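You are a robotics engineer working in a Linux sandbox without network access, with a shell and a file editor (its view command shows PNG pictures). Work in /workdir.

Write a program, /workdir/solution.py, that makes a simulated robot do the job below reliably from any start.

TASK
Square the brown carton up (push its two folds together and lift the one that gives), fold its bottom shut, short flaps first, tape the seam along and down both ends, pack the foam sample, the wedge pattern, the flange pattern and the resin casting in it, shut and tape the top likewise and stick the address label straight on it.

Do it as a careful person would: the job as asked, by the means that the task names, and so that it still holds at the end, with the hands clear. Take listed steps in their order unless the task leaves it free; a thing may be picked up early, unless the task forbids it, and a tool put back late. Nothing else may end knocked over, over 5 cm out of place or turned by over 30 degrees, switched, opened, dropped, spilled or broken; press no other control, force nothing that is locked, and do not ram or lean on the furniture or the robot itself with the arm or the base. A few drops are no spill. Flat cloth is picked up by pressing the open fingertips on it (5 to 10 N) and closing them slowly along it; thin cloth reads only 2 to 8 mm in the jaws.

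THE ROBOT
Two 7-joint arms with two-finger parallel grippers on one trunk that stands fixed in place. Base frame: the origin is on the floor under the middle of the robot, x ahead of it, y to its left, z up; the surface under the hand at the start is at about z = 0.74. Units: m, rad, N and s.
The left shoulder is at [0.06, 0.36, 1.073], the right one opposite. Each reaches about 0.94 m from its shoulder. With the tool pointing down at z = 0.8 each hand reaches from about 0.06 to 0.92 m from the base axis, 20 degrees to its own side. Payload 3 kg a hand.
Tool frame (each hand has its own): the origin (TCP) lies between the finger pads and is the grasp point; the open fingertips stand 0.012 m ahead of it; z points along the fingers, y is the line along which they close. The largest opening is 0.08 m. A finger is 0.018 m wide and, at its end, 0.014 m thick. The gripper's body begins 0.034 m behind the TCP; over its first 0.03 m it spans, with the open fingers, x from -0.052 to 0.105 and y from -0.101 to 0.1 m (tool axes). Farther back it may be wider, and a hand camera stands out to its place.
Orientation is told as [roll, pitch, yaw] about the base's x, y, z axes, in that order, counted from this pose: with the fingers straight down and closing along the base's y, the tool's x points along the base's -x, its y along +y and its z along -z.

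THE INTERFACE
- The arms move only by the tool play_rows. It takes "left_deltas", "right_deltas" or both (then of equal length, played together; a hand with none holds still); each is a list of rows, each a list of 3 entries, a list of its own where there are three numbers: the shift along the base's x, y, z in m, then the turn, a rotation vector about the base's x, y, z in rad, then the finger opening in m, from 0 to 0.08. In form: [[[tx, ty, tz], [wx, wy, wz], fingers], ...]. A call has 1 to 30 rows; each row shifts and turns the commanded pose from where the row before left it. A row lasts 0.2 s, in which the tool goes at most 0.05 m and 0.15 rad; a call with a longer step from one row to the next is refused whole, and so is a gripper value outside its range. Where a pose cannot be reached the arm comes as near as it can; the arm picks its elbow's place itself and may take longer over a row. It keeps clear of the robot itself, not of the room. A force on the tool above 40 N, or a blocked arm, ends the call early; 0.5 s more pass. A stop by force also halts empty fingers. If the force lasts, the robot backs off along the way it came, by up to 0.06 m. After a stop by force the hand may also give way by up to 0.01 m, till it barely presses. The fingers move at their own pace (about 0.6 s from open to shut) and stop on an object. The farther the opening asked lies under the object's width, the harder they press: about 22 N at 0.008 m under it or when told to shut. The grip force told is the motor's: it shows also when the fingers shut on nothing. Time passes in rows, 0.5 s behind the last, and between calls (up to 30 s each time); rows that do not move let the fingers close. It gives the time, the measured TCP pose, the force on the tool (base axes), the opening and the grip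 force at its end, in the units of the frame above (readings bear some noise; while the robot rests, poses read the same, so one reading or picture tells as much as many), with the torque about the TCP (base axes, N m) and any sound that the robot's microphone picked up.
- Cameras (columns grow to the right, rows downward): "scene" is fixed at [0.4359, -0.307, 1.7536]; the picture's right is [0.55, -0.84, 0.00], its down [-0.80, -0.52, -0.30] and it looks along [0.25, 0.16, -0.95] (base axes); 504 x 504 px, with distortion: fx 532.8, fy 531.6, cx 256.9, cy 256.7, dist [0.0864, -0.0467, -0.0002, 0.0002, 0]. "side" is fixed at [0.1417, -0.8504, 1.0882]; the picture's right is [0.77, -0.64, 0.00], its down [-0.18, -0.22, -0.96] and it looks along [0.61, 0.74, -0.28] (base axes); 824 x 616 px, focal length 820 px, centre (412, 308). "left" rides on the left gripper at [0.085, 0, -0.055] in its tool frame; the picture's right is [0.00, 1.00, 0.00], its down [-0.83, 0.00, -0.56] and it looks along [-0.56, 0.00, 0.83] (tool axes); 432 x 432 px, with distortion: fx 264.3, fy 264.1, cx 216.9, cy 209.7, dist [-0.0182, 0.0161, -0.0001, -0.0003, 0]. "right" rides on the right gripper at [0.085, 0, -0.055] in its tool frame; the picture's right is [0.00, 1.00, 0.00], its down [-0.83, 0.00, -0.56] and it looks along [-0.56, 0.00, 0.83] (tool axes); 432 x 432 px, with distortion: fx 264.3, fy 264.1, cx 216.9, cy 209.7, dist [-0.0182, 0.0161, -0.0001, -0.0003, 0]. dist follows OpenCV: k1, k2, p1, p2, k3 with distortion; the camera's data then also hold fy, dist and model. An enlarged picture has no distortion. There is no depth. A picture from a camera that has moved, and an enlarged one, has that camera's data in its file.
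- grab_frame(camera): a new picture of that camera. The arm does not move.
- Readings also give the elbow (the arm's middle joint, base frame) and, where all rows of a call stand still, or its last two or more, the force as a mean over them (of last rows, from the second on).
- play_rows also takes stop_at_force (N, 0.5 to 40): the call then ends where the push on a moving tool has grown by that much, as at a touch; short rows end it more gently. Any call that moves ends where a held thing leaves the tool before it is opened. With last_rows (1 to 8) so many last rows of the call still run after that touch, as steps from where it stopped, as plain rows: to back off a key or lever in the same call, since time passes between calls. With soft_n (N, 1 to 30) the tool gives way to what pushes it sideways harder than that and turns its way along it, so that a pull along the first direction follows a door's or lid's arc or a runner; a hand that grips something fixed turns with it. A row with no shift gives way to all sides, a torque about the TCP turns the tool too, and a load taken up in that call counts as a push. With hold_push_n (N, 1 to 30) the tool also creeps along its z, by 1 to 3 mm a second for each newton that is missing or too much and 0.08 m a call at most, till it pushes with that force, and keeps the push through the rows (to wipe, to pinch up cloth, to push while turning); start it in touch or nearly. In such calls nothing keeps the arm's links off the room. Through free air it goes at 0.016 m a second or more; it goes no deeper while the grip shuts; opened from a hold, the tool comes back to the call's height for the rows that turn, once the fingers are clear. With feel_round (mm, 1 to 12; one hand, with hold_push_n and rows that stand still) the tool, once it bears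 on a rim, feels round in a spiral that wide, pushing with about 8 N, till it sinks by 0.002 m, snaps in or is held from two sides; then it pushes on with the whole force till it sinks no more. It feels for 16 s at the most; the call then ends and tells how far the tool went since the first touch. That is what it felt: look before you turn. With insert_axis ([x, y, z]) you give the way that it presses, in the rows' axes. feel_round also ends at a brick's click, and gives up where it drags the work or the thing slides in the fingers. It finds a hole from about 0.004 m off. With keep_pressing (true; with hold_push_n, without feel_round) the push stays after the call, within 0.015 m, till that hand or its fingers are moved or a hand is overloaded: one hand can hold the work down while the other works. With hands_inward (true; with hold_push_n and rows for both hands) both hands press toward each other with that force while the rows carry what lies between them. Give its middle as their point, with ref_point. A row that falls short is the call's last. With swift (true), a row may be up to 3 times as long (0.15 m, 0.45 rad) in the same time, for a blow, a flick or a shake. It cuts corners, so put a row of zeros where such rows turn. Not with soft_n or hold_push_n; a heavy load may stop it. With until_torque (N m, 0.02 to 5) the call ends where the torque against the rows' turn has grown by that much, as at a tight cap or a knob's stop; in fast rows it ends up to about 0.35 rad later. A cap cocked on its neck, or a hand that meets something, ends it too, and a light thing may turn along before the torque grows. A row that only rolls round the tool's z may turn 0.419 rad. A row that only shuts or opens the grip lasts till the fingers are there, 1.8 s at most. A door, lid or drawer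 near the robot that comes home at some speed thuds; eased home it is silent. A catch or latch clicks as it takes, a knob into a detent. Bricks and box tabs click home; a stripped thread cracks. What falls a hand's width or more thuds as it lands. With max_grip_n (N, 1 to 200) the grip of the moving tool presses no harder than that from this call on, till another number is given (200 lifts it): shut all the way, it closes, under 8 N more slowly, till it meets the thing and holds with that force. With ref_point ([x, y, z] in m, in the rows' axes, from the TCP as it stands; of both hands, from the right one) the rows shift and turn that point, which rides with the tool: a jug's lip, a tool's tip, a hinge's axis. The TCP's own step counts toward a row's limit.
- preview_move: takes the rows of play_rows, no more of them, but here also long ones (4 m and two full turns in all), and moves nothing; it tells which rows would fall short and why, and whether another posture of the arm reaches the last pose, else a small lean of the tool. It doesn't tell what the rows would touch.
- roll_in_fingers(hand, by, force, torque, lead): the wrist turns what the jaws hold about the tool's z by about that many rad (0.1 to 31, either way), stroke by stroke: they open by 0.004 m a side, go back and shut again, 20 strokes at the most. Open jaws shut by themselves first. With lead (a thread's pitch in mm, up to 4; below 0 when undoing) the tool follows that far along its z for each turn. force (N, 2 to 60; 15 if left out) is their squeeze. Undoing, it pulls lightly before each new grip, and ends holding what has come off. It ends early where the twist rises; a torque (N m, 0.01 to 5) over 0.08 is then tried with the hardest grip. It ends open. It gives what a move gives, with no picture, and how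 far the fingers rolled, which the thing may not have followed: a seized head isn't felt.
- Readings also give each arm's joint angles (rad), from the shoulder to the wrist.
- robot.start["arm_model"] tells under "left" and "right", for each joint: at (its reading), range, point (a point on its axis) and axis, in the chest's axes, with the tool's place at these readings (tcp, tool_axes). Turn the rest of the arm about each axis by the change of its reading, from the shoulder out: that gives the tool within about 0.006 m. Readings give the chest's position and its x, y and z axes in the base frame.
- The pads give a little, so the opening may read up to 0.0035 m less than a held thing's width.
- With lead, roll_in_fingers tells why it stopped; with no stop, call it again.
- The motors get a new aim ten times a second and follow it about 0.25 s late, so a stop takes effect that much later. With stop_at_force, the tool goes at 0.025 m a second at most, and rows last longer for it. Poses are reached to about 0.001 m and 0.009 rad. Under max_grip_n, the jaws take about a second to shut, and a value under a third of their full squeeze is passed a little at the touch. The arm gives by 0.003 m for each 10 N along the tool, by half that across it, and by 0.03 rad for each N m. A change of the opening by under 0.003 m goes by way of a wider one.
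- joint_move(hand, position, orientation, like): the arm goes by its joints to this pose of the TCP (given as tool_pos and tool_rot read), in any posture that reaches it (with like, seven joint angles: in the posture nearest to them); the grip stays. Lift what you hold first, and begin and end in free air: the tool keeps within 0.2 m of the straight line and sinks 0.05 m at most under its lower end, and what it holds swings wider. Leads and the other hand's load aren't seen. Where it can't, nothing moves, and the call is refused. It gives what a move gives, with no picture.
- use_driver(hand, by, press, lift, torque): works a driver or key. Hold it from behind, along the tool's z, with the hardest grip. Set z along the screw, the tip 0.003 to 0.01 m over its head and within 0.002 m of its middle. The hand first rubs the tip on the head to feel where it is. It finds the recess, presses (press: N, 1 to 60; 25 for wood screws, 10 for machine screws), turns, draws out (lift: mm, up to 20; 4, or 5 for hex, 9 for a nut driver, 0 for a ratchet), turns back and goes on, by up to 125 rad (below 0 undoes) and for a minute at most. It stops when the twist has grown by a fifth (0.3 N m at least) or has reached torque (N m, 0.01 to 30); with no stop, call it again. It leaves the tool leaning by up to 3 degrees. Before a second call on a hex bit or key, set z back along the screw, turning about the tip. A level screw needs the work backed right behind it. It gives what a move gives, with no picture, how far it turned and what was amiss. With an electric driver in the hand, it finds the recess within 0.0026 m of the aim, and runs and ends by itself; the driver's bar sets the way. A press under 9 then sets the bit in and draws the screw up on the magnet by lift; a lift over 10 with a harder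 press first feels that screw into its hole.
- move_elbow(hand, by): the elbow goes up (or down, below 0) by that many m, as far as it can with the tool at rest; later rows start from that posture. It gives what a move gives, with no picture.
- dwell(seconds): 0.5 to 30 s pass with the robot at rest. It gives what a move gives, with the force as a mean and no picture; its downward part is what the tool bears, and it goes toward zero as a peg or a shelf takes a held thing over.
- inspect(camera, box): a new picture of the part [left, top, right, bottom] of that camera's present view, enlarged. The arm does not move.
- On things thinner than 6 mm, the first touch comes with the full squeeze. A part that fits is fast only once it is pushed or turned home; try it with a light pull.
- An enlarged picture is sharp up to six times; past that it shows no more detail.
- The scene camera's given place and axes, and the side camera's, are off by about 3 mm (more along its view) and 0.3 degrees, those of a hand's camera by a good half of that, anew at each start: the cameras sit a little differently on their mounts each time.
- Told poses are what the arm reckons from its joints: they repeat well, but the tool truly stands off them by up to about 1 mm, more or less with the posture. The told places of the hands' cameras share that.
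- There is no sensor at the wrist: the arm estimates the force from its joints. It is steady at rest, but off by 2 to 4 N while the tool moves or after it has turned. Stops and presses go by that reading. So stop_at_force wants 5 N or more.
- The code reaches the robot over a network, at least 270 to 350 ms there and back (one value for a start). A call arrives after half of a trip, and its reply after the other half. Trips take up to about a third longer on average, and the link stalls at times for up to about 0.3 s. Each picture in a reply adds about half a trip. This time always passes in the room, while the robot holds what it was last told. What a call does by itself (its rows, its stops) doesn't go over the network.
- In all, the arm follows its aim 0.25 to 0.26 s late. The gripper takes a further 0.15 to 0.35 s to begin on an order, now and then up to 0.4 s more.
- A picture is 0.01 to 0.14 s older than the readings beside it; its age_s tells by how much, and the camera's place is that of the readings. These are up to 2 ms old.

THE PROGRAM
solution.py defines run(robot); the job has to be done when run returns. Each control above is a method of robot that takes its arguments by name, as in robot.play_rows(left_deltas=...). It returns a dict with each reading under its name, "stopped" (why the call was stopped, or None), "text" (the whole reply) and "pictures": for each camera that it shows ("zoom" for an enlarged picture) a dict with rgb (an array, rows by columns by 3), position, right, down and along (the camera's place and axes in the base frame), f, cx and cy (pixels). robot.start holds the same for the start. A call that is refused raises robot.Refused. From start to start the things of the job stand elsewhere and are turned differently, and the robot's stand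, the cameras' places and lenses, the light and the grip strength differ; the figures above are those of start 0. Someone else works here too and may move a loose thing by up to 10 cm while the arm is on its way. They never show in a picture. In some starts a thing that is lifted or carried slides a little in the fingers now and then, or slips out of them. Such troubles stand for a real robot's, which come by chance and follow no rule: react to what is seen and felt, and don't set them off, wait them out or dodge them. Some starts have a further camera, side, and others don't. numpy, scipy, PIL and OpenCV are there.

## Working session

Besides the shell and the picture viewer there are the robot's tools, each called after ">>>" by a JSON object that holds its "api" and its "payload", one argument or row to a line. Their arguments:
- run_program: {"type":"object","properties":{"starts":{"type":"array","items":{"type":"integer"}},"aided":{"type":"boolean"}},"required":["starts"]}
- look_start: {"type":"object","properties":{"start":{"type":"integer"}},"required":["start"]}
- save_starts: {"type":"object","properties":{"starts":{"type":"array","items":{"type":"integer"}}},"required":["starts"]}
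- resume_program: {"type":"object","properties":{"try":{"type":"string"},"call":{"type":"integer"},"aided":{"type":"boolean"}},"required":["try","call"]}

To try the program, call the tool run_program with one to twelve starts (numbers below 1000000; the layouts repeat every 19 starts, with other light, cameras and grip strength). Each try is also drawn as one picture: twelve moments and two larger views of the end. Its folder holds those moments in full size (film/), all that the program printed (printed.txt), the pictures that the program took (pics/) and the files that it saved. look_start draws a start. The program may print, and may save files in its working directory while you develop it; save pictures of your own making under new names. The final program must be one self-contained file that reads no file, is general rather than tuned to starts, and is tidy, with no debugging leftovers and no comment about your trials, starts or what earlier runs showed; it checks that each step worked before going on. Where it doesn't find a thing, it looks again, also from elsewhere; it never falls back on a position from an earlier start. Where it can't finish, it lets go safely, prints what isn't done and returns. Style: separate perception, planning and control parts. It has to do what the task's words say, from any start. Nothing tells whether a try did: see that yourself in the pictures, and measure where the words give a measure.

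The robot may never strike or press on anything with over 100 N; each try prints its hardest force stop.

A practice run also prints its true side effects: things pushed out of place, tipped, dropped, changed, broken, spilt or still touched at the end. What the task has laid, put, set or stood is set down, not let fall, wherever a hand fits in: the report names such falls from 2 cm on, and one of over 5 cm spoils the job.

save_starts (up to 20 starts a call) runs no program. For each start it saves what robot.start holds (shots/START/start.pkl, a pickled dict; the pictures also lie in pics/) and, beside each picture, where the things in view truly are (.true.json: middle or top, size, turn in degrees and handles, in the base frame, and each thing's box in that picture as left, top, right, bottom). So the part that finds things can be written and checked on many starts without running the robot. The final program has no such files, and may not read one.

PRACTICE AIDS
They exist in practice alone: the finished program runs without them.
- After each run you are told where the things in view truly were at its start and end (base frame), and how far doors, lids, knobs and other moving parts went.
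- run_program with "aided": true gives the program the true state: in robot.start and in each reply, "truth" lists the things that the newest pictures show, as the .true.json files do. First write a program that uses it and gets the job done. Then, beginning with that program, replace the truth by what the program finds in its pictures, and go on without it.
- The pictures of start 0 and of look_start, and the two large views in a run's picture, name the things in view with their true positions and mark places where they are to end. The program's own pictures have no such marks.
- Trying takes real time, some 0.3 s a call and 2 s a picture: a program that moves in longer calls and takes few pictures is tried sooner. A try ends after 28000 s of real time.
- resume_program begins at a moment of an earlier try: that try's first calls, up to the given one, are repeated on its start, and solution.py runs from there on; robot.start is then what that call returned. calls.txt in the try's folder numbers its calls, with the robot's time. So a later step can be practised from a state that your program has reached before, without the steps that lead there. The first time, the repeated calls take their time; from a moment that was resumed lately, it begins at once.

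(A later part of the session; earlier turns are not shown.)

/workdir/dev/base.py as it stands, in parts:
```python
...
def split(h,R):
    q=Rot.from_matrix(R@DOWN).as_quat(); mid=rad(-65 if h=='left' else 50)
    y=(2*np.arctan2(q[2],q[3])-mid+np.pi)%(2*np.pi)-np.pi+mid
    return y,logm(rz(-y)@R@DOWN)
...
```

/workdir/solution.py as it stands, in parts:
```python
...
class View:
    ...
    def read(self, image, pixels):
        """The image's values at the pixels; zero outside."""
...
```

```bash
cd /workdir && cat /tmp/dry.sh; python3 -m pyflakes solution.py 2>&1 | head; tail -c 600 solution.py
```

```text
cd /workdir; (python3 dev/fake.py n 0 1 2 3 4 5 6 7 8 9 > /tmp/a.txt 2>&1 &  python3 dev/fake.py n 10 11 12 13 14 15 16 17 18 > /tmp/b.txt 2>&1; wait)
cat /tmp/a.txt /tmp/b.txt | grep -v "All done" | sed -e 's/np.float64//g' -e 's/calls.*cpu/cpu/' -e "s/[' ]\+/ /g" -e 's/make_room/mr/g' -e 's/turn_upright/tu/g' -e 's/park\/pick//g' -e 's/ pattern//g' -e 's/feeder/F/g' -e 's/0\.\([0-9]\{3\}\)/\1/g' | cut -c1-320
python3.13: No module named pyflakes
 see_stuck_label(self):
        return find_stuck_label(self.see_shut_carton(SHUT), self.carton, LABEL_SPOT)

    def press_label(self):
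        label = self.see_stuck_label()
        middle = LABEL_SPOT if label is None else vec(*label[:2], LABEL_SPOT[2])
        self.arms.play(at(self.carton, pressing_stroke(middle)))
        label = self.see_stuck_label()
        if label is None:
            raise Trouble("the label doesn't lie flat on the top")
        if abs(label[2]) > 6:
            print(f"The label is {abs(label[2]):.0f} degrees off straight.")


def run(robot):
    Job(robot).run()
```

```bash
cd /workdir && python3 - <<'E'
import ast,re,builtins
src=open('solution.py').read()
t=ast.parse(src)
names=set()
for n in ast.walk(t):
    if isinstance(n,(ast.FunctionDef,ast.ClassDef)): names.add(n.name)
for n in t.body:
    if isinstance(n,ast.Assign):
        for x in ast.walk(n.targets[0]):
            if isinstance(x,ast.Name): names.add(x.id)
for nm in sorted(names):
    c=len(re.findall(r'\b'+nm+r'\b',src))
    if c<2: print('unused',nm)
# undefined
defined=set(dir(builtins))|names
for n in ast.walk(t):
    if isinstance(n,ast.Name) and isinstance(n.ctx,ast.Store): defined.add(n.id)
    if isinstance(n,ast.arg): defined.add(n.arg)
    if isinstance(n,ast.alias): defined.add((n.asname or n.name).split('.')[0])
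    if isinstance(n,ast.ExceptHandler) and n.name: defined.add(n.name)
for n in ast.walk(t):
    if isinstance(n,ast.Name) and n.id not in defined: print('undef',n.id,n.lineno)
print(max(len(l) for l in src.splitlines()), sum(len(l)>120 for l in src.splitlines()))
E
grep -n "#" solution.py | grep -v "====\|---- " | cut -c1-170 | sed -n 1,90p
```

```text
128 7
19:# Geometry: helpers and the shapes of the things
27:CARD = 0.0035                    # thickness of the board
29:END = LENGTH / 2 + CARD          # outside of an end wall
30:SIDE = WIDTH / 2 + CARD          # outside of a long wall
31:SHORT_HINGE, LONG_HINGE = 0.044, 0.048   # from the middle of the walls
32:SHUT = LONG_HINGE + CARD / 2     # outside of a shut end
33:STILTS = LONG_HINGE + FLAP + 0.001       # the middle, standing on open flaps
34:FLOOR = 0.008                    # inside floor over the table
35:FLAT_MIDDLE = 0.08               # middle of the flat carton from its front wall's
36:OPEN, CLOSED = (0, 0, 0, 0), (90, 90, 90, 90)   # left, right, near, far flap
177:    board: Place                 # the foot of the instruction board, facing away from the robot
238:OPEN_PAD = block((-0.009, 0.04, -0.0046), (0.009, 0.0492, 0.0101))     # the dark end of a finger
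257:    grip_at: float = 0.0         # along its length
258:    slack: float = 0.0           # how far from there it may also be held
259:    grip_width: float = 0.0      # where it is not the whole width
261:    slant: float = 0.0           # of its left side
317:# The tape gun on its side, with x along the handle toward the roller.
318:GUN_AXIS = 0.029                 # height of its middle plane
320:GUN_SAG = -18.4                  # at which, in a weak grip, its handle comes to rest on the hand's camera
344:# The label with x along its length, away from its free end, and the feeder under it.
348:LABEL_GRIP = 0.053               # from its middle
358:# Perception: colours, outlines and model fitting
361:# Hue, its tolerance and the least strength, against the table as white.
365:NEAR = 0.3                       # in pictures from nearer than this, more pixels of error are allowed
497:    score: float                 # share of the visible outline that was matched
498:    count: int                   # number of visible outline points
591:# Perception: finding and checking the things
599:    state: np.ndarray            # angles of walls or flaps
876:# Planning: strokes
878:# A stroke is a list of (left, right) tool poses, in which None keeps a hand still.
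879:# Unless a function says otherwise, its poses are in the carton's frame.
883:REACH = 0.705                    # from the shoulder to the wrist
1046:    before: float                # heights of its middle
1048:    grip: tuple                  # from its middle, away from the robot and up
1049:    roll: float                  # of the hands at first, away from the robot
1323:    tilt: float                  # fingers toward the right end
1324:    lean: float                  # fingers away from the robot
1325:    push: Optional[tuple] = None  # tilt beside the item, then place and opening of the upright hand
1362:LABEL_SPOT = vec(-0.025, -0.0415, 2 * SHUT)      # its middle, on the near flap
1406:# Planning: places and grasps that keep clear of the other things
1456:GUN_SKIN = skin(GUN_PARTS + [GUN_ROLL * (1, -1, 1)], 0.02)       # on either side
1478:    cramped: bool                # the hands have no room to begin or end a turn at the work place
1568:    pose: Pose                   # in the item's frame
1569:    held: Pose                   # the same once the item has settled between the pads
1712:# Control: the arms
1716:SHORTFALLS = 8                   # small ones that a stroke may have
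1886:# The job
1895:SPRUNG_BACK = (110, 110, 58, 58)  # loose flaps stay no farther in than this
1896:LIGHT_GRIP, FULL_GRIP = 12, 200  # in newtons; in the light one the tape gun can swing
1904:        self.white, self.mount = {}, {}   # each camera's colour of the table, and its shift
1906:        self.items = {}              # name: shape and place of what is still on the table
1907:        self.carried = None          # hand and pose at which the item in it was taken
1908:        self.stowed = set()          # items that have been carried to the carton
1909:        self.handle = None           # the gun's handle as seen when it was taken
1911:        self.lift = 0.11             # at which items are carried
```

>>> {"api": "run_program", "payload": {
  "starts": [107,108,109,110,111,112,113,114,115,116,117,118]
}}

```text
start 107: the program ran to its end; ended at 818 s after 302 calls; force stops 0; side effects: none; picture: runs/067_start107/film.png
truly, at the start (base frame, m): brown carton middle [0.565, -0.318, 0.742], turned 26.0 degrees; foam sample middle [0.658, -0.001, 0.755], turned 74.0 degrees; brown carton inside top [0.583, -0.356, 0.823], turned 26.0 degrees; wedge pattern middle [0.485, 0.174, 0.753], turned 133.0 degrees; flange pattern middle [0.587, 0.132, 0.755], turned 5.0 degrees; resin casting middle [0.459, 0.036, 0.757], turned -157.0 degrees; address label middle [0.777, 0.043, 0.815], turned -62.0 degrees; brown carton left wall middle [0.538, -0.331, 0.748], turned to 2.0 degrees (shut 90.0, open 0.0); brown carton left bottom flap middle [0.575, -0.407, 0.748], turned to 0.0 degrees (shut 90.0, open 0.0); brown carton left top flap middle [0.5, -0.255, 0.748], turned to 0.0 degrees (shut 90.0, open 0.0); brown carton front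 bottom flap middle [0.604, -0.397, 0.742], turned to 0.0 degrees (shut 90.0, open 0.0); brown carton front top flap middle [0.525, -0.238, 0.742], turned to 0.0 degrees (shut 90.0, open 0.0); brown carton back wall middle [0.708, -0.247, 0.751], turned to 178.0 degrees (shut 90.0, open 0.0); brown carton back bottom flap middle [0.747, -0.327, 0.751], turned to 0.0 degrees (shut 90.0, open 0.0); brown carton back top flap middle [0.669, -0.167, 0.751], turned to 0.0 degrees (shut 90.0, open 0.0); brown carton right bottom flap middle [0.773, -0.31, 0.745], turned to -0.0 degrees (shut 90.0, open 0.0)
truly, at the end (base frame, m): brown carton middle [0.613, -0.236, 0.79], turned -100.0 degrees; foam sample middle [0.536, -0.138, 0.762], turned -11.0 degrees; brown carton inside top [0.532, -0.222, 0.748], turned -100.0 degrees; wedge pattern middle [0.513, -0.293, 0.76], turned 16.0 degrees; flange pattern middle [0.504, -0.251, 0.762], turned -36.0 degrees; resin casting middle [0.519, -0.197, 0.763], turned 170.0 degrees; address label middle [0.495, -0.191, 0.84], turned 171.0 degrees; brown carton right top flap middle [0.519, -0.292, 0.834], turned to 89.9 degrees (shut 90.0, open 0.0); brown carton left top flap middle [0.545, -0.152, 0.834], turned to 89.9 degrees (shut 90.0, open 0.0); brown carton back top flap middle [0.491, -0.216, 0.838], turned to 90.2 degrees (shut 90.0, open 0.0); brown carton right wall middle [0.512, -0.332, 0.79], turned to 89.3 degrees (shut 90.0, open 0.0); brown carton left wall middle [0.552, -0.112, 0.79], turned to 89.3 degrees (shut 90.0, open 0.0); brown carton front top flap middle [0.573, -0.229, 0.838], turned to 90.2 degrees (shut 90.0, open 0.0); brown carton back wall middle [0.451, -0.209, 0.79], turned to 90.7 degrees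 (shut 90.0, open 0.0); brown carton right bottom flap middle [0.519, -0.292, 0.745], turned to 89.7 degrees (shut 90.0, open 0.0); brown carton left bottom flap middle [0.545, -0.152, 0.745], turned to 89.7 degrees (shut 90.0, open 0.0)
truly, parts that move: brown carton left wall turns from 90 (shut) to 0 (open) degrees: 2 at the start, 2 to 91.1 on the way, 89.3 at the end; brown carton left bottom flap turns from 90 (shut) to 0 (open) degrees: 0 at the start, 0 to 117.4 on the way, 89.7 at the end; brown carton left top flap turns from 90 (shut) to 0 (open) degrees: 0 at the start, -0.5 to 110.5 on the way, 89.9 at the end; brown carton front bottom flap turns from 90 (shut) to 0 (open) degrees: 0 at the start, -1.5 to 90.3 on the way, 90 at the end; brown carton front top flap turns from 90 (shut) to 0 (open) degrees: 0 at the start, -35.5 to 90.3 on the way, 90.2 at the end; brown carton back wall turns from 90 (shut) to 0 (open) degrees: 178 at the start, 88.9 to 178 on the way, 90.7 at the end; brown carton back bottom flap turns from 90 (shut) to 0 (open) degrees: 0 at the start, -1.5 to 90.3 on the way, 90 at the end; brown carton back top flap turns from 90 (shut) to 0 (open) degrees: 0 at the start, -50.7 to 90.3 on the way, 90.2 at the end
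All done.

start 108: the program ran to its end; ended at 818 s after 298 calls; force stops 0; side effects: none; picture: runs/067_start108/film.png
truly, at the start (base frame, m): brown carton middle [0.688, -0.291, 0.742], turned -70.0 degrees; foam sample middle [0.554, -0.09, 0.755], turned 134.0 degrees; brown carton inside top [0.648, -0.305, 0.823], turned -70.0 degrees; wedge pattern middle [0.642, 0.123, 0.753], turned -179.0 degrees; flange pattern middle [0.468, 0.024, 0.755], turned -71.0 degrees; resin casting middle [0.572, 0.027, 0.757], turned 155.0 degrees; address label middle [0.763, -0.005, 0.815], turned -127.0 degrees; brown carton front bottom flap middle [0.604, -0.321, 0.742], turned to 0.0 degrees (shut 90.0, open 0.0); brown carton left bottom flap middle [0.598, -0.291, 0.748], turned to 0.0 degrees (shut 90.0, open 0.0); brown carton back bottom flap middle [0.659, -0.471, 0.751], turned to 0.0 degrees (shut 90.0, open 0.0); brown carton right bottom flap middle [0.673, -0.498, 0.745], turned to -0.0 degrees (shut 90.0, open 0.0); brown carton left wall middle [0.678, -0.262, 0.748], turned to 2.0 degrees (shut 90.0, open 0.0); brown carton back wall middle [0.742, -0.441, 0.751], turned to 178.0 degrees (shut 90.0, open 0.0); brown carton right wall middle [0.753, -0.47, 0.745], turned to 2.0 degrees (shut 90.0, open 0.0); brown carton left top flap middle [0.758, -0.234, 0.748], turned to 0.0 degrees (shut 90.0, open 0.0); brown carton front top flap middle [0.772, -0.261, 0.742], turned to 0.0 degrees (shut 90.0, open 0.0)
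truly, at the end (base frame, m): brown carton middle [0.641, -0.144, 0.79], turned -106.0 degrees; foam sample middle [0.577, -0.04, 0.762], turned 161.0 degrees; brown carton inside top [0.562, -0.121, 0.748], turned -106.0 degrees; wedge pattern middle [0.509, -0.192, 0.76], turned 162.0 degrees; flange pattern middle [0.535, -0.143, 0.762], turned -114.0 degrees; resin casting middle [0.553, -0.097, 0.763], turned 165.0 degrees; address label middle [0.528, -0.087, 0.84], turned 165.0 degrees; brown carton right top flap middle [0.542, -0.191, 0.834], turned to 89.9 degrees (shut 90.0, open 0.0); brown carton left top flap middle [0.582, -0.054, 0.834], turned to 89.9 degrees (shut 90.0, open 0.0); brown carton back top flap middle [0.522, -0.112, 0.838], turned to 90.2 degrees (shut 90.0, open 0.0); brown carton right wall middle [0.531, -0.23, 0.79], turned to 89.2 degrees (shut 90.0, open 0.0); brown carton left wall middle [0.593, -0.015, 0.79], turned to 89.2 degrees (shut 90.0, open 0.0); brown carton front top flap middle [0.602, -0.133, 0.838], turned to 90.2 degrees (shut 90.0, open 0.0); brown carton back wall middle [0.483, -0.101, 0.79], turned to 90.8 degrees (shut 90.0, open 0.0); brown carton right bottom flap middle [0.542, -0.191, 0.745], turned to 89.7 degrees (shut 90.0, open 0.0); brown carton left bottom flap middle [0.582, -0.054, 0.745], turned to 89.7 degrees (shut 90.0, open 0.0)
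truly, parts that move: brown carton front bottom flap turns from 90 (shut) to 0 (open) degrees: 0 at the start, 0 to 90.3 on the way, 90 at the end; brown carton left bottom flap turns from 90 (shut) to 0 (open) degrees: 0 at the start, 0 to 116.6 on the way, 89.7 at the end; brown carton back bottom flap turns from 90 (shut) to 0 (open) degrees: 0 at the start, 0 to 90.3 on the way, 90 at the end; brown carton right bottom flap turns from 90 (shut) to 0 (open) degrees: -0 at the start, -0 to 117.6 on the way, 89.7 at the end; brown carton left wall turns from 90 (shut) to 0 (open) degrees: 2 at the start, 2 to 90.3 on the way, 89.2 at the end; brown carton back wall turns from 90 (shut) to 0 (open) degrees: 178 at the start, 89.7 to 178 on the way, 90.8 at the end; brown carton right wall turns from 90 (shut) to 0 (open) degrees: 2 at the start, 2 to 90.3 on the way, 89.2 at the end; brown carton left top flap turns from 90 (shut) to 0 (open) degrees: 0 at the start, 0 to 109 on the way, 89.9 at the end
All done.

start 109: the program ran to its end; ended at 787 s after 287 calls; force stops 0; side effects: none; picture: runs/067_start109/film.png
truly, at the start (base frame, m): brown carton middle [0.7, -0.22, 0.742], turned -90.0 degrees; foam sample middle [0.7, 0.036, 0.755], turned -180.0 degrees; brown carton inside top [0.658, -0.22, 0.823], turned -90.0 degrees; wedge pattern middle [0.571, -0.074, 0.753], turned -175.0 degrees; flange pattern middle [0.815, -0.07, 0.755], turned -59.0 degrees; resin casting middle [0.661, 0.17, 0.757], turned 141.0 degrees; address label middle [0.855, 0.04, 0.815], turned -90.0 degrees; brown carton front bottom flap middle [0.611, -0.22, 0.742], turned to 0.0 degrees (shut 90.0, open 0.0); brown carton left bottom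 flap middle [0.615, -0.19, 0.748], turned to 0.0 degrees (shut 90.0, open 0.0); brown carton back bottom flap middle [0.611, -0.38, 0.751], turned to 0.0 degrees (shut 90.0, open 0.0); brown carton right bottom flap middle [0.615, -0.41, 0.745], turned to -0.0 degrees (shut 90.0, open 0.0); brown carton left wall middle [0.7, -0.19, 0.748], turned to 2.0 degrees (shut 90.0, open 0.0); brown carton back wall middle [0.7, -0.38, 0.751], turned to 178.0 degrees (shut 90.0, open 0.0); brown carton right wall middle [0.7, -0.41, 0.745], turned to 2.0 degrees (shut 90.0, open 0.0); brown carton left top flap middle [0.785, -0.19, 0.748], turned to 0.0 degrees (shut 90.0, open 0.0); brown carton front top flap middle [0.789, -0.22, 0.742], turned to 0.0 degrees (shut 90.0, open 0.0)
truly, at the end (base frame, m): brown carton middle [0.692, -0.163, 0.79], turned -101.0 degrees; foam sample middle [0.615, -0.066, 0.762], turned -11.0 degrees; brown carton inside top [0.612, -0.148, 0.748], turned -101.0 degrees; wedge pattern middle [0.561, -0.221, 0.76], turned 166.0 degrees; flange pattern middle [0.586, -0.178, 0.762], turned -159.0 degrees; resin casting middle [0.598, -0.126, 0.763], turned -11.0 degrees; address label middle [0.576, -0.116, 0.84], turned 170.0 degrees; brown carton right top flap middle [0.597, -0.218, 0.834], turned to 89.9 degrees (shut 90.0, open 0.0); brown carton left top flap middle [0.626, -0.079, 0.834], turned to 89.9 degrees (shut 90.0, open 0.0); brown carton back top flap middle [0.571, -0.142, 0.838], turned to 90.2 degrees (shut 90.0, open 0.0); brown carton right wall middle [0.59, -0.258, 0.79], turned to 89.1 degrees (shut 90.0, open 0.0); brown carton left wall middle [0.633, -0.039, 0.79], turned to 89.1 degrees (shut 90.0, open 0.0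); brown carton front top flap middle [0.652, -0.155, 0.838], turned to 90.2 degrees (shut 90.0, open 0.0); brown carton back wall middle [0.531, -0.134, 0.79], turned to 90.9 degrees (shut 90.0, open 0.0); brown carton right bottom flap middle [0.597, -0.218, 0.745], turned to 89.7 degrees (shut 90.0, open 0.0); brown carton left bottom flap middle [0.626, -0.079, 0.745], turned to 89.7 degrees (shut 90.0, open 0.0)
truly, parts that move: brown carton front bottom flap turns from 90 (shut) to 0 (open) degrees: 0 at the start, 0 to 90.2 on the way, 90 at the end; brown carton left bottom flap turns from 90 (shut) to 0 (open) degrees: 0 at the start, 0 to 117.3 on the way, 89.7 at the end; brown carton back bottom flap turns from 90 (shut) to 0 (open) degrees: 0 at the start, -0.6 to 90.3 on the way, 90 at the end; brown carton right bottom flap turns from 90 (shut) to 0 (open) degrees: -0 at the start, -0 to 117.3 on the way, 89.7 at the end; brown carton left wall turns from 90 (shut) to 0 (open) degrees: 2 at the start, 2 to 89.7 on the way, 89.1 at the end; brown carton back wall turns from 90 (shut) to 0 (open) degrees: 178 at the start, 90.3 to 178 on the way, 90.9 at the end; brown carton right wall turns from 90 (shut) to 0 (open) degrees: 2 at the start, 2 to 89.7 on the way, 89.1 at the end; brown carton left top flap turns from 90 (shut) to 0 (open) degrees: 0 at the start, -0.2 to 109.5 on the way, 89.9 at the end
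All done.

start 110: the program ran to its end; ended at 883 s after 317 calls; force stops 0; side effects: none; picture: runs/067_start110/film.png
truly, at the start (base frame, m): brown carton middle [0.587, -0.271, 0.742], turned -74.0 degrees; foam sample middle [0.633, 0.08, 0.755], turned -27.0 degrees; brown carton inside top [0.547, -0.282, 0.823], turned -74.0 degrees; wedge pattern middle [0.472, 0.044, 0.753], turned -122.0 degrees; flange pattern middle [0.758, -0.098, 0.755], turned 125.0 degrees; resin casting middle [0.563, -0.008, 0.757], turned -8.0 degrees; address label middle [0.771, 0.097, 0.815], turned -99.0 degrees; brown carton left bottom flap middle [0.497, -0.265, 0.748], turned to 0.0 degrees (shut 90.0, open 0.0); brown carton front bottom flap middle [0.502, -0.296, 0.742], turned to 0.0 degrees (shut 90.0, open 0.0); brown carton left wall middle [0.579, -0.242, 0.748], turned to 2.0 degrees (shut 90.0, open 0.0); brown carton back bottom flap middle [0.546, -0.449, 0.751], turned to 0.0 degrees (shut 90.0, open 0.0); brown carton left top flap middle [0.66, -0.218, 0.748], turned to 0.0 degrees (shut 90.0, open 0.0); brown carton back wall middle [0.632, -0.424, 0.751], turned to 178.0 degrees (shut 90.0, open 0.0); brown carton front top flap middle [0.672, -0.246, 0.742], turned to 0.0 degrees (shut 90.0, open 0.0); brown carton right bottom flap middle [0.558, -0.477, 0.745], turned to -0.0 degrees (shut 90.0, open 0.0); brown carton right wall middle [0.64, -0.453, 0.745], turned to 2.0 degrees (shut 90.0, open 0.0)
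truly, at the end (base frame, m): brown carton middle [0.665, -0.144, 0.79], turned -106.0 degrees; foam sample middle [0.6, -0.039, 0.762], turned -19.0 degrees; brown carton inside top [0.587, -0.121, 0.748], turned -106.0 degrees; wedge pattern middle [0.57, -0.189, 0.76], turned 25.0 degrees; flange pattern middle [0.556, -0.151, 0.762], turned 119.0 degrees; resin casting middle [0.575, -0.098, 0.763], turned -16.0 degrees; address label middle [0.555, -0.087, 0.84], turned 165.0 degrees; brown carton right top flap middle [0.566, -0.19, 0.834], turned to 89.9 degrees (shut 90.0, open 0.0); brown carton left top flap middle [0.607, -0.054, 0.834], turned to 89.9 degrees (shut 90.0, open 0.0); brown carton back top flap middle [0.546, -0.112, 0.838], turned to 90.2 degrees (shut 90.0, open 0.0); brown carton right wall middle [0.555, -0.229, 0.79], turned to 89.0 degrees (shut 90.0, open 0.0); brown carton left wall middle [0.617, -0.015, 0.79], turned to 89.0 degrees (shut 90.0, open 0.0); brown carton front top flap middle [0.626, -0.132, 0.838], turned to 90.2 degrees (shut 90.0, open 0.0); brown carton back wall middle [0.507, -0.1, 0.79], turned to 91.0 degrees (shut 90.0, open 0.0); brown carton right bottom flap middle [0.566, -0.19, 0.745], turned to 89.7 degrees (shut 90.0, open 0.0); brown carton left bottom flap middle [0.607, -0.054, 0.745], turned to 89.7 degrees (shut 90.0, open 0.0)
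truly, parts that move: brown carton left bottom flap turns from 90 (shut) to 0 (open) degrees: 0 at the start, 0 to 119.3 on the way, 89.7 at the end; brown carton front bottom flap turns from 90 (shut) to 0 (open) degrees: 0 at the start, 0 to 90.3 on the way, 90 at the end; brown carton left wall turns from 90 (shut) to 0 (open) degrees: 2 at the start, 2 to 92.9 on the way, 89 at the end; brown carton back bottom flap turns from 90 (shut) to 0 (open) degrees: 0 at the start, 0 to 90.3 on the way, 90 at the end; brown carton left top flap turns from 90 (shut) to 0 (open) degrees: 0 at the start, -0.1 to 108.5 on the way, 89.9 at the end; brown carton back wall turns from 90 (shut) to 0 (open) degrees: 178 at the start, 87.1 to 178 on the way, 91 at the end; brown carton front top flap turns from 90 (shut) to 0 (open) degrees: 0 at the start, -37.5 to 90.3 on the way, 90.2 at the end; brown carton right bottom flap turns from 90 (shut) to 0 (open) degrees: -0 at the start, -0 to 124.7 on the way, 89.7 at the end
All done.

start 111: the program ran to its end; ended at 754 s after 284 calls; force stops 0; side effects: none; picture: runs/067_start111/film.png
truly, at the start (base frame, m): brown carton middle [0.693, -0.268, 0.742], turned -101.0 degrees; foam sample middle [0.665, -0.002, 0.755], turned 83.0 degrees; brown carton inside top [0.651, -0.26, 0.823], turned -101.0 degrees; wedge pattern middle [0.541, 0.074, 0.753], turned 79.0 degrees; flange pattern middle [0.729, 0.21, 0.755], turned 138.0 degrees; resin casting middle [0.575, -0.079, 0.757], turned 80.0 degrees; address label middle [0.873, 0.079, 0.815], turned -65.0 degrees; brown carton back bottom flap middle [0.575, -0.408, 0.751], turned to 0.0 degrees (shut 90.0, open 0.0); brown carton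 front bottom flap middle [0.605, -0.251, 0.742], turned to 0.0 degrees (shut 90.0, open 0.0); brown carton left bottom flap middle [0.615, -0.222, 0.748], turned to 0.0 degrees (shut 90.0, open 0.0); brown carton right bottom flap middle [0.573, -0.438, 0.745], turned to -0.0 degrees (shut 90.0, open 0.0); brown carton back wall middle [0.662, -0.425, 0.751], turned to 178.0 degrees (shut 90.0, open 0.0); brown carton left wall middle [0.698, -0.239, 0.748], turned to 2.0 degrees (shut 90.0, open 0.0); brown carton right wall middle [0.656, -0.455, 0.745], turned to 2.0 degrees (shut 90.0, open 0.0); brown carton back top flap middle [0.749, -0.442, 0.751], turned to 0.0 degrees (shut 90.0, open 0.0); brown carton left top flap middle [0.782, -0.255, 0.748], turned to 0.0 degrees (shut 90.0, open 0.0)
truly, at the end (base frame, m): brown carton middle [0.691, -0.193, 0.79], turned -101.0 degrees; foam sample middle [0.614, -0.094, 0.762], turned -12.0 degrees; brown carton inside top [0.61, -0.177, 0.748], turned -101.0 degrees; wedge pattern middle [0.588, -0.246, 0.76], turned 18.0 degrees; flange pattern middle [0.585, -0.2, 0.762], turned 95.0 degrees; resin casting middle [0.597, -0.153, 0.763], turned -11.0 degrees; address label middle [0.573, -0.146, 0.84], turned 170.0 degrees; brown carton right top flap middle [0.597, -0.248, 0.834], turned to 89.9 degrees (shut 90.0, open 0.0); brown carton left top flap middle [0.624, -0.108, 0.834], turned to 89.9 degrees (shut 90.0, open 0.0); brown carton back top flap middle [0.57, -0.171, 0.838], turned to 90.2 degrees (shut 90.0, open 0.0); brown carton right wall middle [0.589, -0.288, 0.79], turned to 89.5 degrees (shut 90.0, open 0.0); brown carton left wall middle [0.631, -0.068, 0.79], turned to 89.5 degrees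 (shut 90.0, open 0.0); brown carton front top flap middle [0.651, -0.185, 0.838], turned to 90.2 degrees (shut 90.0, open 0.0); brown carton back wall middle [0.53, -0.163, 0.79], turned to 90.5 degrees (shut 90.0, open 0.0); brown carton right bottom flap middle [0.597, -0.248, 0.745], turned to 89.7 degrees (shut 90.0, open 0.0); brown carton left bottom flap middle [0.624, -0.108, 0.745], turned to 89.7 degrees (shut 90.0, open 0.0)
truly, parts that move: brown carton back bottom flap turns from 90 (shut) to 0 (open) degrees: 0 at the start, -0.4 to 90.3 on the way, 90 at the end; brown carton front bottom flap turns from 90 (shut) to 0 (open) degrees: 0 at the start, 0 to 90.3 on the way, 90 at the end; brown carton left bottom flap turns from 90 (shut) to 0 (open) degrees: 0 at the start, 0 to 116 on the way, 89.7 at the end; brown carton right bottom flap turns from 90 (shut) to 0 (open) degrees: -0 at the start, -0 to 121.8 on the way, 89.7 at the end; brown carton back wall turns from 90 (shut) to 0 (open) degrees: 178 at the start, 90.1 to 178 on the way, 90.5 at the end; brown carton left wall turns from 90 (shut) to 0 (open) degrees: 2 at the start, 2 to 89.9 on the way, 89.5 at the end; brown carton right wall turns from 90 (shut) to 0 (open) degrees: 2 at the start, 2 to 89.9 on the way, 89.5 at the end; brown carton back top flap turns from 90 (shut) to 0 (open) degrees: 0 at the start, -48.9 to 90.3 on the way, 90.2 at the end
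All done.

start 112: the program ran to its end; ended at 814 s after 304 calls; force stops 0; side effects: none; picture: runs/067_start112/film.png
truly, at the start (base frame, m): brown carton middle [0.512, -0.209, 0.742], turned -76.0 degrees; foam sample middle [0.487, 0.183, 0.755], turned -133.0 degrees; brown carton inside top [0.471, -0.219, 0.823], turned -76.0 degrees; wedge pattern middle [0.456, 0.023, 0.753], turned 113.0 degrees; flange pattern middle [0.648, 0.163, 0.755], turned -16.0 degrees; resin casting middle [0.538, -0.013, 0.757], turned -109.0 degrees; address label middle [0.723, 0.022, 0.815], turned -74.0 degrees; brown carton back bottom flap middle [0.464, -0.386, 0.751], turned to 0.0 degrees (shut 90.0, open 0.0); brown carton back wall middle [0.55, -0.364, 0.751], turned to 178.0 degrees (shut 90.0, open 0.0); brown carton right bottom flap middle [0.475, -0.414, 0.745], turned to -0.0 degrees (shut 90.0, open 0.0); brown carton right wall middle [0.557, -0.394, 0.745], turned to 2.0 degrees (shut 90.0, open 0.0); brown carton front bottom flap middle [0.426, -0.23, 0.742], turned to 0.0 degrees (shut 90.0, open 0.0); brown carton left bottom flap middle [0.423, -0.2, 0.748], turned to 0.0 degrees (shut 90.0, open 0.0); label feeder middle [0.748, 0.029, 0.777], turned -74.0 degrees; brown carton left wall middle [0.505, -0.18, 0.748], turned to 2.0 degrees (shut 90.0, open 0.0); brown carton back top flap middle [0.637, -0.343, 0.751], turned to 0.0 degrees (shut 90.0, open 0.0)
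truly, at the end (base frame, m): brown carton middle [0.612, -0.238, 0.79], turned -101.0 degrees; foam sample middle [0.533, -0.14, 0.762], turned 169.0 degrees; brown carton inside top [0.532, -0.223, 0.748], turned -101.0 degrees; wedge pattern middle [0.51, -0.297, 0.76], turned 15.0 degrees; flange pattern middle [0.507, -0.257, 0.762], turned 2.0 degrees; resin casting middle [0.519, -0.202, 0.763], turned 171.0 degrees; address label middle [0.495, -0.191, 0.84], turned 171.0 degrees; brown carton right top flap middle [0.518, -0.294, 0.834], turned to 89.9 degrees (shut 90.0, open 0.0); brown carton left top flap middle [0.545, -0.154, 0.834], turned to 89.9 degrees (shut 90.0, open 0.0); brown carton back top flap middle [0.491, -0.218, 0.838], turned to 90.2 degrees (shut 90.0, open 0.0); brown carton right wall middle [0.511, -0.334, 0.79], turned to 89.1 degrees (shut 90.0, open 0.0); brown carton left wall middle [0.552, -0.114, 0.79], turned to 89.1 degrees (shut 90.0, open 0.0); brown carton front top flap middle [0.572, -0.231, 0.838], turned to 90.2 degrees (shut 90.0, open 0.0); brown carton back wall middle [0.451, -0.21, 0.79], turned to 90.9 degrees (shut 90.0, open 0.0); brown carton right bottom flap middle [0.518, -0.294, 0.745], turned to 89.7 degrees (shut 90.0, open 0.0); brown carton left bottom flap middle [0.545, -0.154, 0.745], turned to 89.7 degrees (shut 90.0, open 0.0)
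truly, parts that move: brown carton back bottom flap turns from 90 (shut) to 0 (open) degrees: 0 at the start, 0 to 90.1 on the way, 90 at the end; brown carton back wall turns from 90 (shut) to 0 (open) degrees: 178 at the start, 89.3 to 178 on the way, 90.9 at the end; brown carton right bottom flap turns from 90 (shut) to 0 (open) degrees: -0 at the start, -0 to 116.7 on the way, 89.7 at the end; brown carton right wall turns from 90 (shut) to 0 (open) degrees: 2 at the start, 2 to 90.7 on the way, 89.1 at the end; brown carton front bottom flap turns from 90 (shut) to 0 (open) degrees: 0 at the start, 0 to 90.1 on the way, 90 at the end; brown carton left bottom flap turns from 90 (shut) to 0 (open) degrees: 0 at the start, 0 to 115.5 on the way, 89.7 at the end; brown carton left wall turns from 90 (shut) to 0 (open) degrees: 2 at the start, 2 to 90.7 on the way, 89.1 at the end; brown carton back top flap turns from 90 (shut) to 0 (open) degrees: 0 at the start, -50.1 to 90.3 on the way, 90.2 at the end
Could not pack the resin casting: stopped in row 8 (left hand): the held thing left the tool; the commanded pose is now the measured one
All done.

start 113: the program ran to its end; ended at 734 s after 274 calls; force stops 0; side effects: none; picture: runs/067_start113/film.png
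truly, at the start (base frame, m): foam sample middle [0.493, 0.202, 0.755], turned -91.0 degrees; brown carton inside top [0.681, -0.178, 0.823], turned -87.0 degrees; wedge pattern middle [0.601, 0.227, 0.753], turned 100.0 degrees; flange pattern middle [0.715, 0.042, 0.755], turned -83.0 degrees; resin casting middle [0.721, 0.294, 0.757], turned -107.0 degrees; address label middle [0.805, 0.14, 0.815], turned -90.0 degrees; brown carton left bottom flap middle [0.637, -0.15, 0.748], turned to 0.0 degrees (shut 90.0, open 0.0); brown carton front bottom flap middle [0.634, -0.181, 0.742], turned to 0.0 degrees (shut 90.0, open 0.0); brown carton back bottom flap middle [0.644, -0.34, 0.751], turned to 0.0 degrees (shut 90.0, open 0.0); brown carton left wall middle [0.721, -0.145, 0.748], turned to 2.0 degrees (shut 90.0, open 0.0); label feeder middle [0.831, 0.14, 0.777], turned -90.0 degrees; brown carton right bottom flap middle [0.65, -0.37, 0.745], turned to -0.0 degrees (shut 90.0, open 0.0); brown carton back wall middle [0.733, -0.335, 0.751], turned to 178.0 degrees (shut 90.0, open 0.0); brown carton right wall middle [0.735, -0.365, 0.745], turned to 2.0 degrees (shut 90.0, open 0.0); brown carton left top flap middle [0.806, -0.14, 0.748], turned to 0.0 degrees (shut 90.0, open 0.0); brown carton front top flap middle [0.812, -0.17, 0.742], turned to 0.0 degrees (shut 90.0, open 0.0)
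truly, at the end (base frame, m): brown carton middle [0.664, -0.146, 0.79], turned -105.0 degrees; foam sample middle [0.599, -0.045, 0.762], turned 160.0 degrees; brown carton inside top [0.585, -0.124, 0.748], turned -105.0 degrees; wedge pattern middle [0.561, -0.193, 0.76], turned 13.0 degrees; flange pattern middle [0.558, -0.148, 0.762], turned 48.0 degrees; resin casting middle [0.575, -0.099, 0.763], turned 165.0 degrees; address label middle [0.552, -0.091, 0.84], turned 166.0 degrees; brown carton right top flap middle [0.566, -0.194, 0.834], turned to 89.9 degrees (shut 90.0, open 0.0); brown carton left top flap middle [0.604, -0.056, 0.834], turned to 89.9 degrees (shut 90.0, open 0.0); brown carton back top flap middle [0.545, -0.115, 0.838], turned to 90.2 degrees (shut 90.0, open 0.0); brown carton right wall middle [0.555, -0.233, 0.79], turned to 89.4 degrees (shut 90.0, open 0.0); brown carton left wall middle [0.614, -0.017, 0.79], turned to 89.4 degrees (shut 90.0, open 0.0); brown carton front top flap middle [0.625, -0.135, 0.838], turned to 90.2 degrees (shut 90.0, open 0.0); brown carton back wall middle [0.506, -0.104, 0.79], turned to 90.6 degrees (shut 90.0, open 0.0); brown carton right bottom flap middle [0.566, -0.194, 0.745], turned to 89.7 degrees (shut 90.0, open 0.0); brown carton left bottom flap middle [0.604, -0.056, 0.745], turned to 89.7 degrees (shut 90.0, open 0.0)
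truly, parts that move: brown carton left bottom flap turns from 90 (shut) to 0 (open) degrees: 0 at the start, 0 to 116.3 on the way, 89.7 at the end; brown carton front bottom flap turns from 90 (shut) to 0 (open) degrees: 0 at the start, 0 to 90.3 on the way, 90 at the end; brown carton back bottom flap turns from 90 (shut) to 0 (open) degrees: 0 at the start, -0.5 to 90.3 on the way, 90 at the end; brown carton left wall turns from 90 (shut) to 0 (open) degrees: 2 at the start, 2 to 90.8 on the way, 89.4 at the end; brown carton right bottom flap turns from 90 (shut) to 0 (open) degrees: -0 at the start, -0 to 117.8 on the way, 89.7 at the end; brown carton back wall turns from 90 (shut) to 0 (open) degrees: 178 at the start, 89.2 to 178 on the way, 90.6 at the end; brown carton right wall turns from 90 (shut) to 0 (open) degrees: 2 at the start, 2 to 90.8 on the way, 89.4 at the end; brown carton left top flap turns from 90 (shut) to 0 (open) degrees: 0 at the start, 0 to 109.3 on the way, 89.9 at the end
All done.

start 114: the program ran to its end; ended at 914 s after 340 calls; force stops 4, the hardest at 51 N; side effects: none; picture: runs/067_start114/film.png
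truly, at the start (base frame, m): brown carton middle [0.703, -0.266, 0.742], turned -73.0 degrees; foam sample middle [0.538, 0.03, 0.755], turned -135.0 degrees; brown carton inside top [0.663, -0.278, 0.823], turned -73.0 degrees; wedge pattern middle [0.657, 0.064, 0.753], turned 43.0 degrees; flange pattern middle [0.534, 0.188, 0.755], turned -4.0 degrees; resin casting middle [0.614, -0.091, 0.757], turned -116.0 degrees; address label middle [0.777, -0.039, 0.815], turned -73.0 degrees; brown carton back bottom flap middle [0.665, -0.445, 0.751], turned to 0.0 degrees (shut 90.0, open 0.0); brown carton right bottom flap middle [0.677, -0.472, 0.745], turned to -0.0 degrees (shut 90.0, open 0.0); brown carton front bottom flap middle [0.618, -0.292, 0.742], turned to 0.0 degrees (shut 90.0, open 0.0); brown carton left bottom flap middle [0.613, -0.262, 0.748], turned to 0.0 degrees (shut 90.0, open 0.0); brown carton back wall middle [0.75, -0.419, 0.751], turned to 178.0 degrees (shut 90.0, open 0.0); brown carton right wall middle [0.759, -0.448, 0.745], turned to 2.0 degrees (shut 90.0, open 0.0); brown carton left wall middle [0.694, -0.237, 0.748], turned to 2.0 degrees (shut 90.0, open 0.0); red tape gun middle [0.743, -0.609, 0.769], turned -11.0 degrees; label feeder middle [0.802, -0.031, 0.777], turned -73.0 degrees
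truly, at the end (base frame, m): brown carton middle [0.671, -0.296, 0.79], turned -100.0 degrees; foam sample middle [0.593, -0.198, 0.762], turned 169.0 degrees; brown carton inside top [0.591, -0.281, 0.748], turned -100.0 degrees; wedge pattern middle [0.568, -0.353, 0.76], turned 18.0 degrees; flange pattern middle [0.562, -0.314, 0.762], turned -47.0 degrees; resin casting middle [0.575, -0.26, 0.763], turned 169.0 degrees; address label middle [0.556, -0.249, 0.84], turned 171.0 degrees; brown carton right top flap middle [0.577, -0.352, 0.834], turned to 89.9 degrees (shut 90.0, open 0.0); brown carton left top flap middle [0.604, -0.213, 0.834], turned to 89.9 degrees (shut 90.0, open 0.0); brown carton back top flap middle [0.55, -0.276, 0.838], turned to 90.2 degrees (shut 90.0, open 0.0); brown carton right wall middle [0.57, -0.392, 0.79], turned to 88.9 degrees (shut 90.0, open 0.0); brown carton left wall middle [0.61, -0.172, 0.79], turned to 88.9 degrees (shut 90.0, open 0.0); brown carton front top flap middle [0.631, -0.289, 0.838], turned to 90.2 degrees (shut 90.0, open 0.0); brown carton back wall middle [0.51, -0.269, 0.79], turned to 91.1 degrees (shut 90.0, open 0.0); brown carton right bottom flap middle [0.577, -0.352, 0.745], turned to 89.7 degrees (shut 90.0, open 0.0); brown carton left bottom flap middle [0.604, -0.213, 0.745], turned to 89.7 degrees (shut 90.0, open 0.0)
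truly, parts that move: brown carton back bottom flap turns from 90 (shut) to 0 (open) degrees: 0 at the start, -0.1 to 90.3 on the way, 90 at the end; brown carton right bottom flap turns from 90 (shut) to 0 (open) degrees: -0 at the start, -0 to 114.8 on the way, 89.7 at the end; brown carton front bottom flap turns from 90 (shut) to 0 (open) degrees: 0 at the start, 0 to 90.3 on the way, 90 at the end; brown carton left bottom flap turns from 90 (shut) to 0 (open) degrees: 0 at the start, 0 to 118.6 on the way, 89.7 at the end; brown carton back wall turns from 90 (shut) to 0 (open) degrees: 178 at the start, 90 to 178 on the way, 91.1 at the end; brown carton right wall turns from 90 (shut) to 0 (open) degrees: 2 at the start, 2 to 90 on the way, 88.9 at the end; brown carton left wall turns from 90 (shut) to 0 (open) degrees: 2 at the start, 2 to 90 on the way, 88.9 at the end; brown carton left top flap turns from 90 (shut) to 0 (open) degrees: 0 at the start, -0.1 to 111.2 on the way, 89.9 at the end
Could not tape the bottom: stopped in row 13 (right hand): the held thing left the tool; the commanded pose is now the measured one
Could not tape the bottom: stopped in row 22 (right hand): the held thing left the tool; the commanded pose is now the measured one
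Could not turn the carton upright: stopped in row 16 (right hand): the force on the tool passed its limit at 51 N (the readings are from after the stop); the commanded pose is now the measured one
Could not turn the carton upright: stopped in row 16 (right hand): the force on the tool passed its limit at 40 N (the readings are from after the stop); the commanded pose is now the measured one
Could not turn the carton upright: stopped in row 16 (right hand): the force on the tool passed its limit at 40 N (the readings are from after the stop); the commanded pose is now the measured one
Could not turn the carton upright: stopped in row 18 (right hand): the force on the tool passed its limit at 40 N (the readings are from after the stop); the commanded pose is now the measured one
Could not tape the top: stopped in row 22 (right hand): the held thing left the tool; the commanded pose is now the measured one
All done.

start 115: the program ran to its end; ended at 804 s after 290 calls; force stops 0; side effects: none; picture: runs/067_start115/film.png
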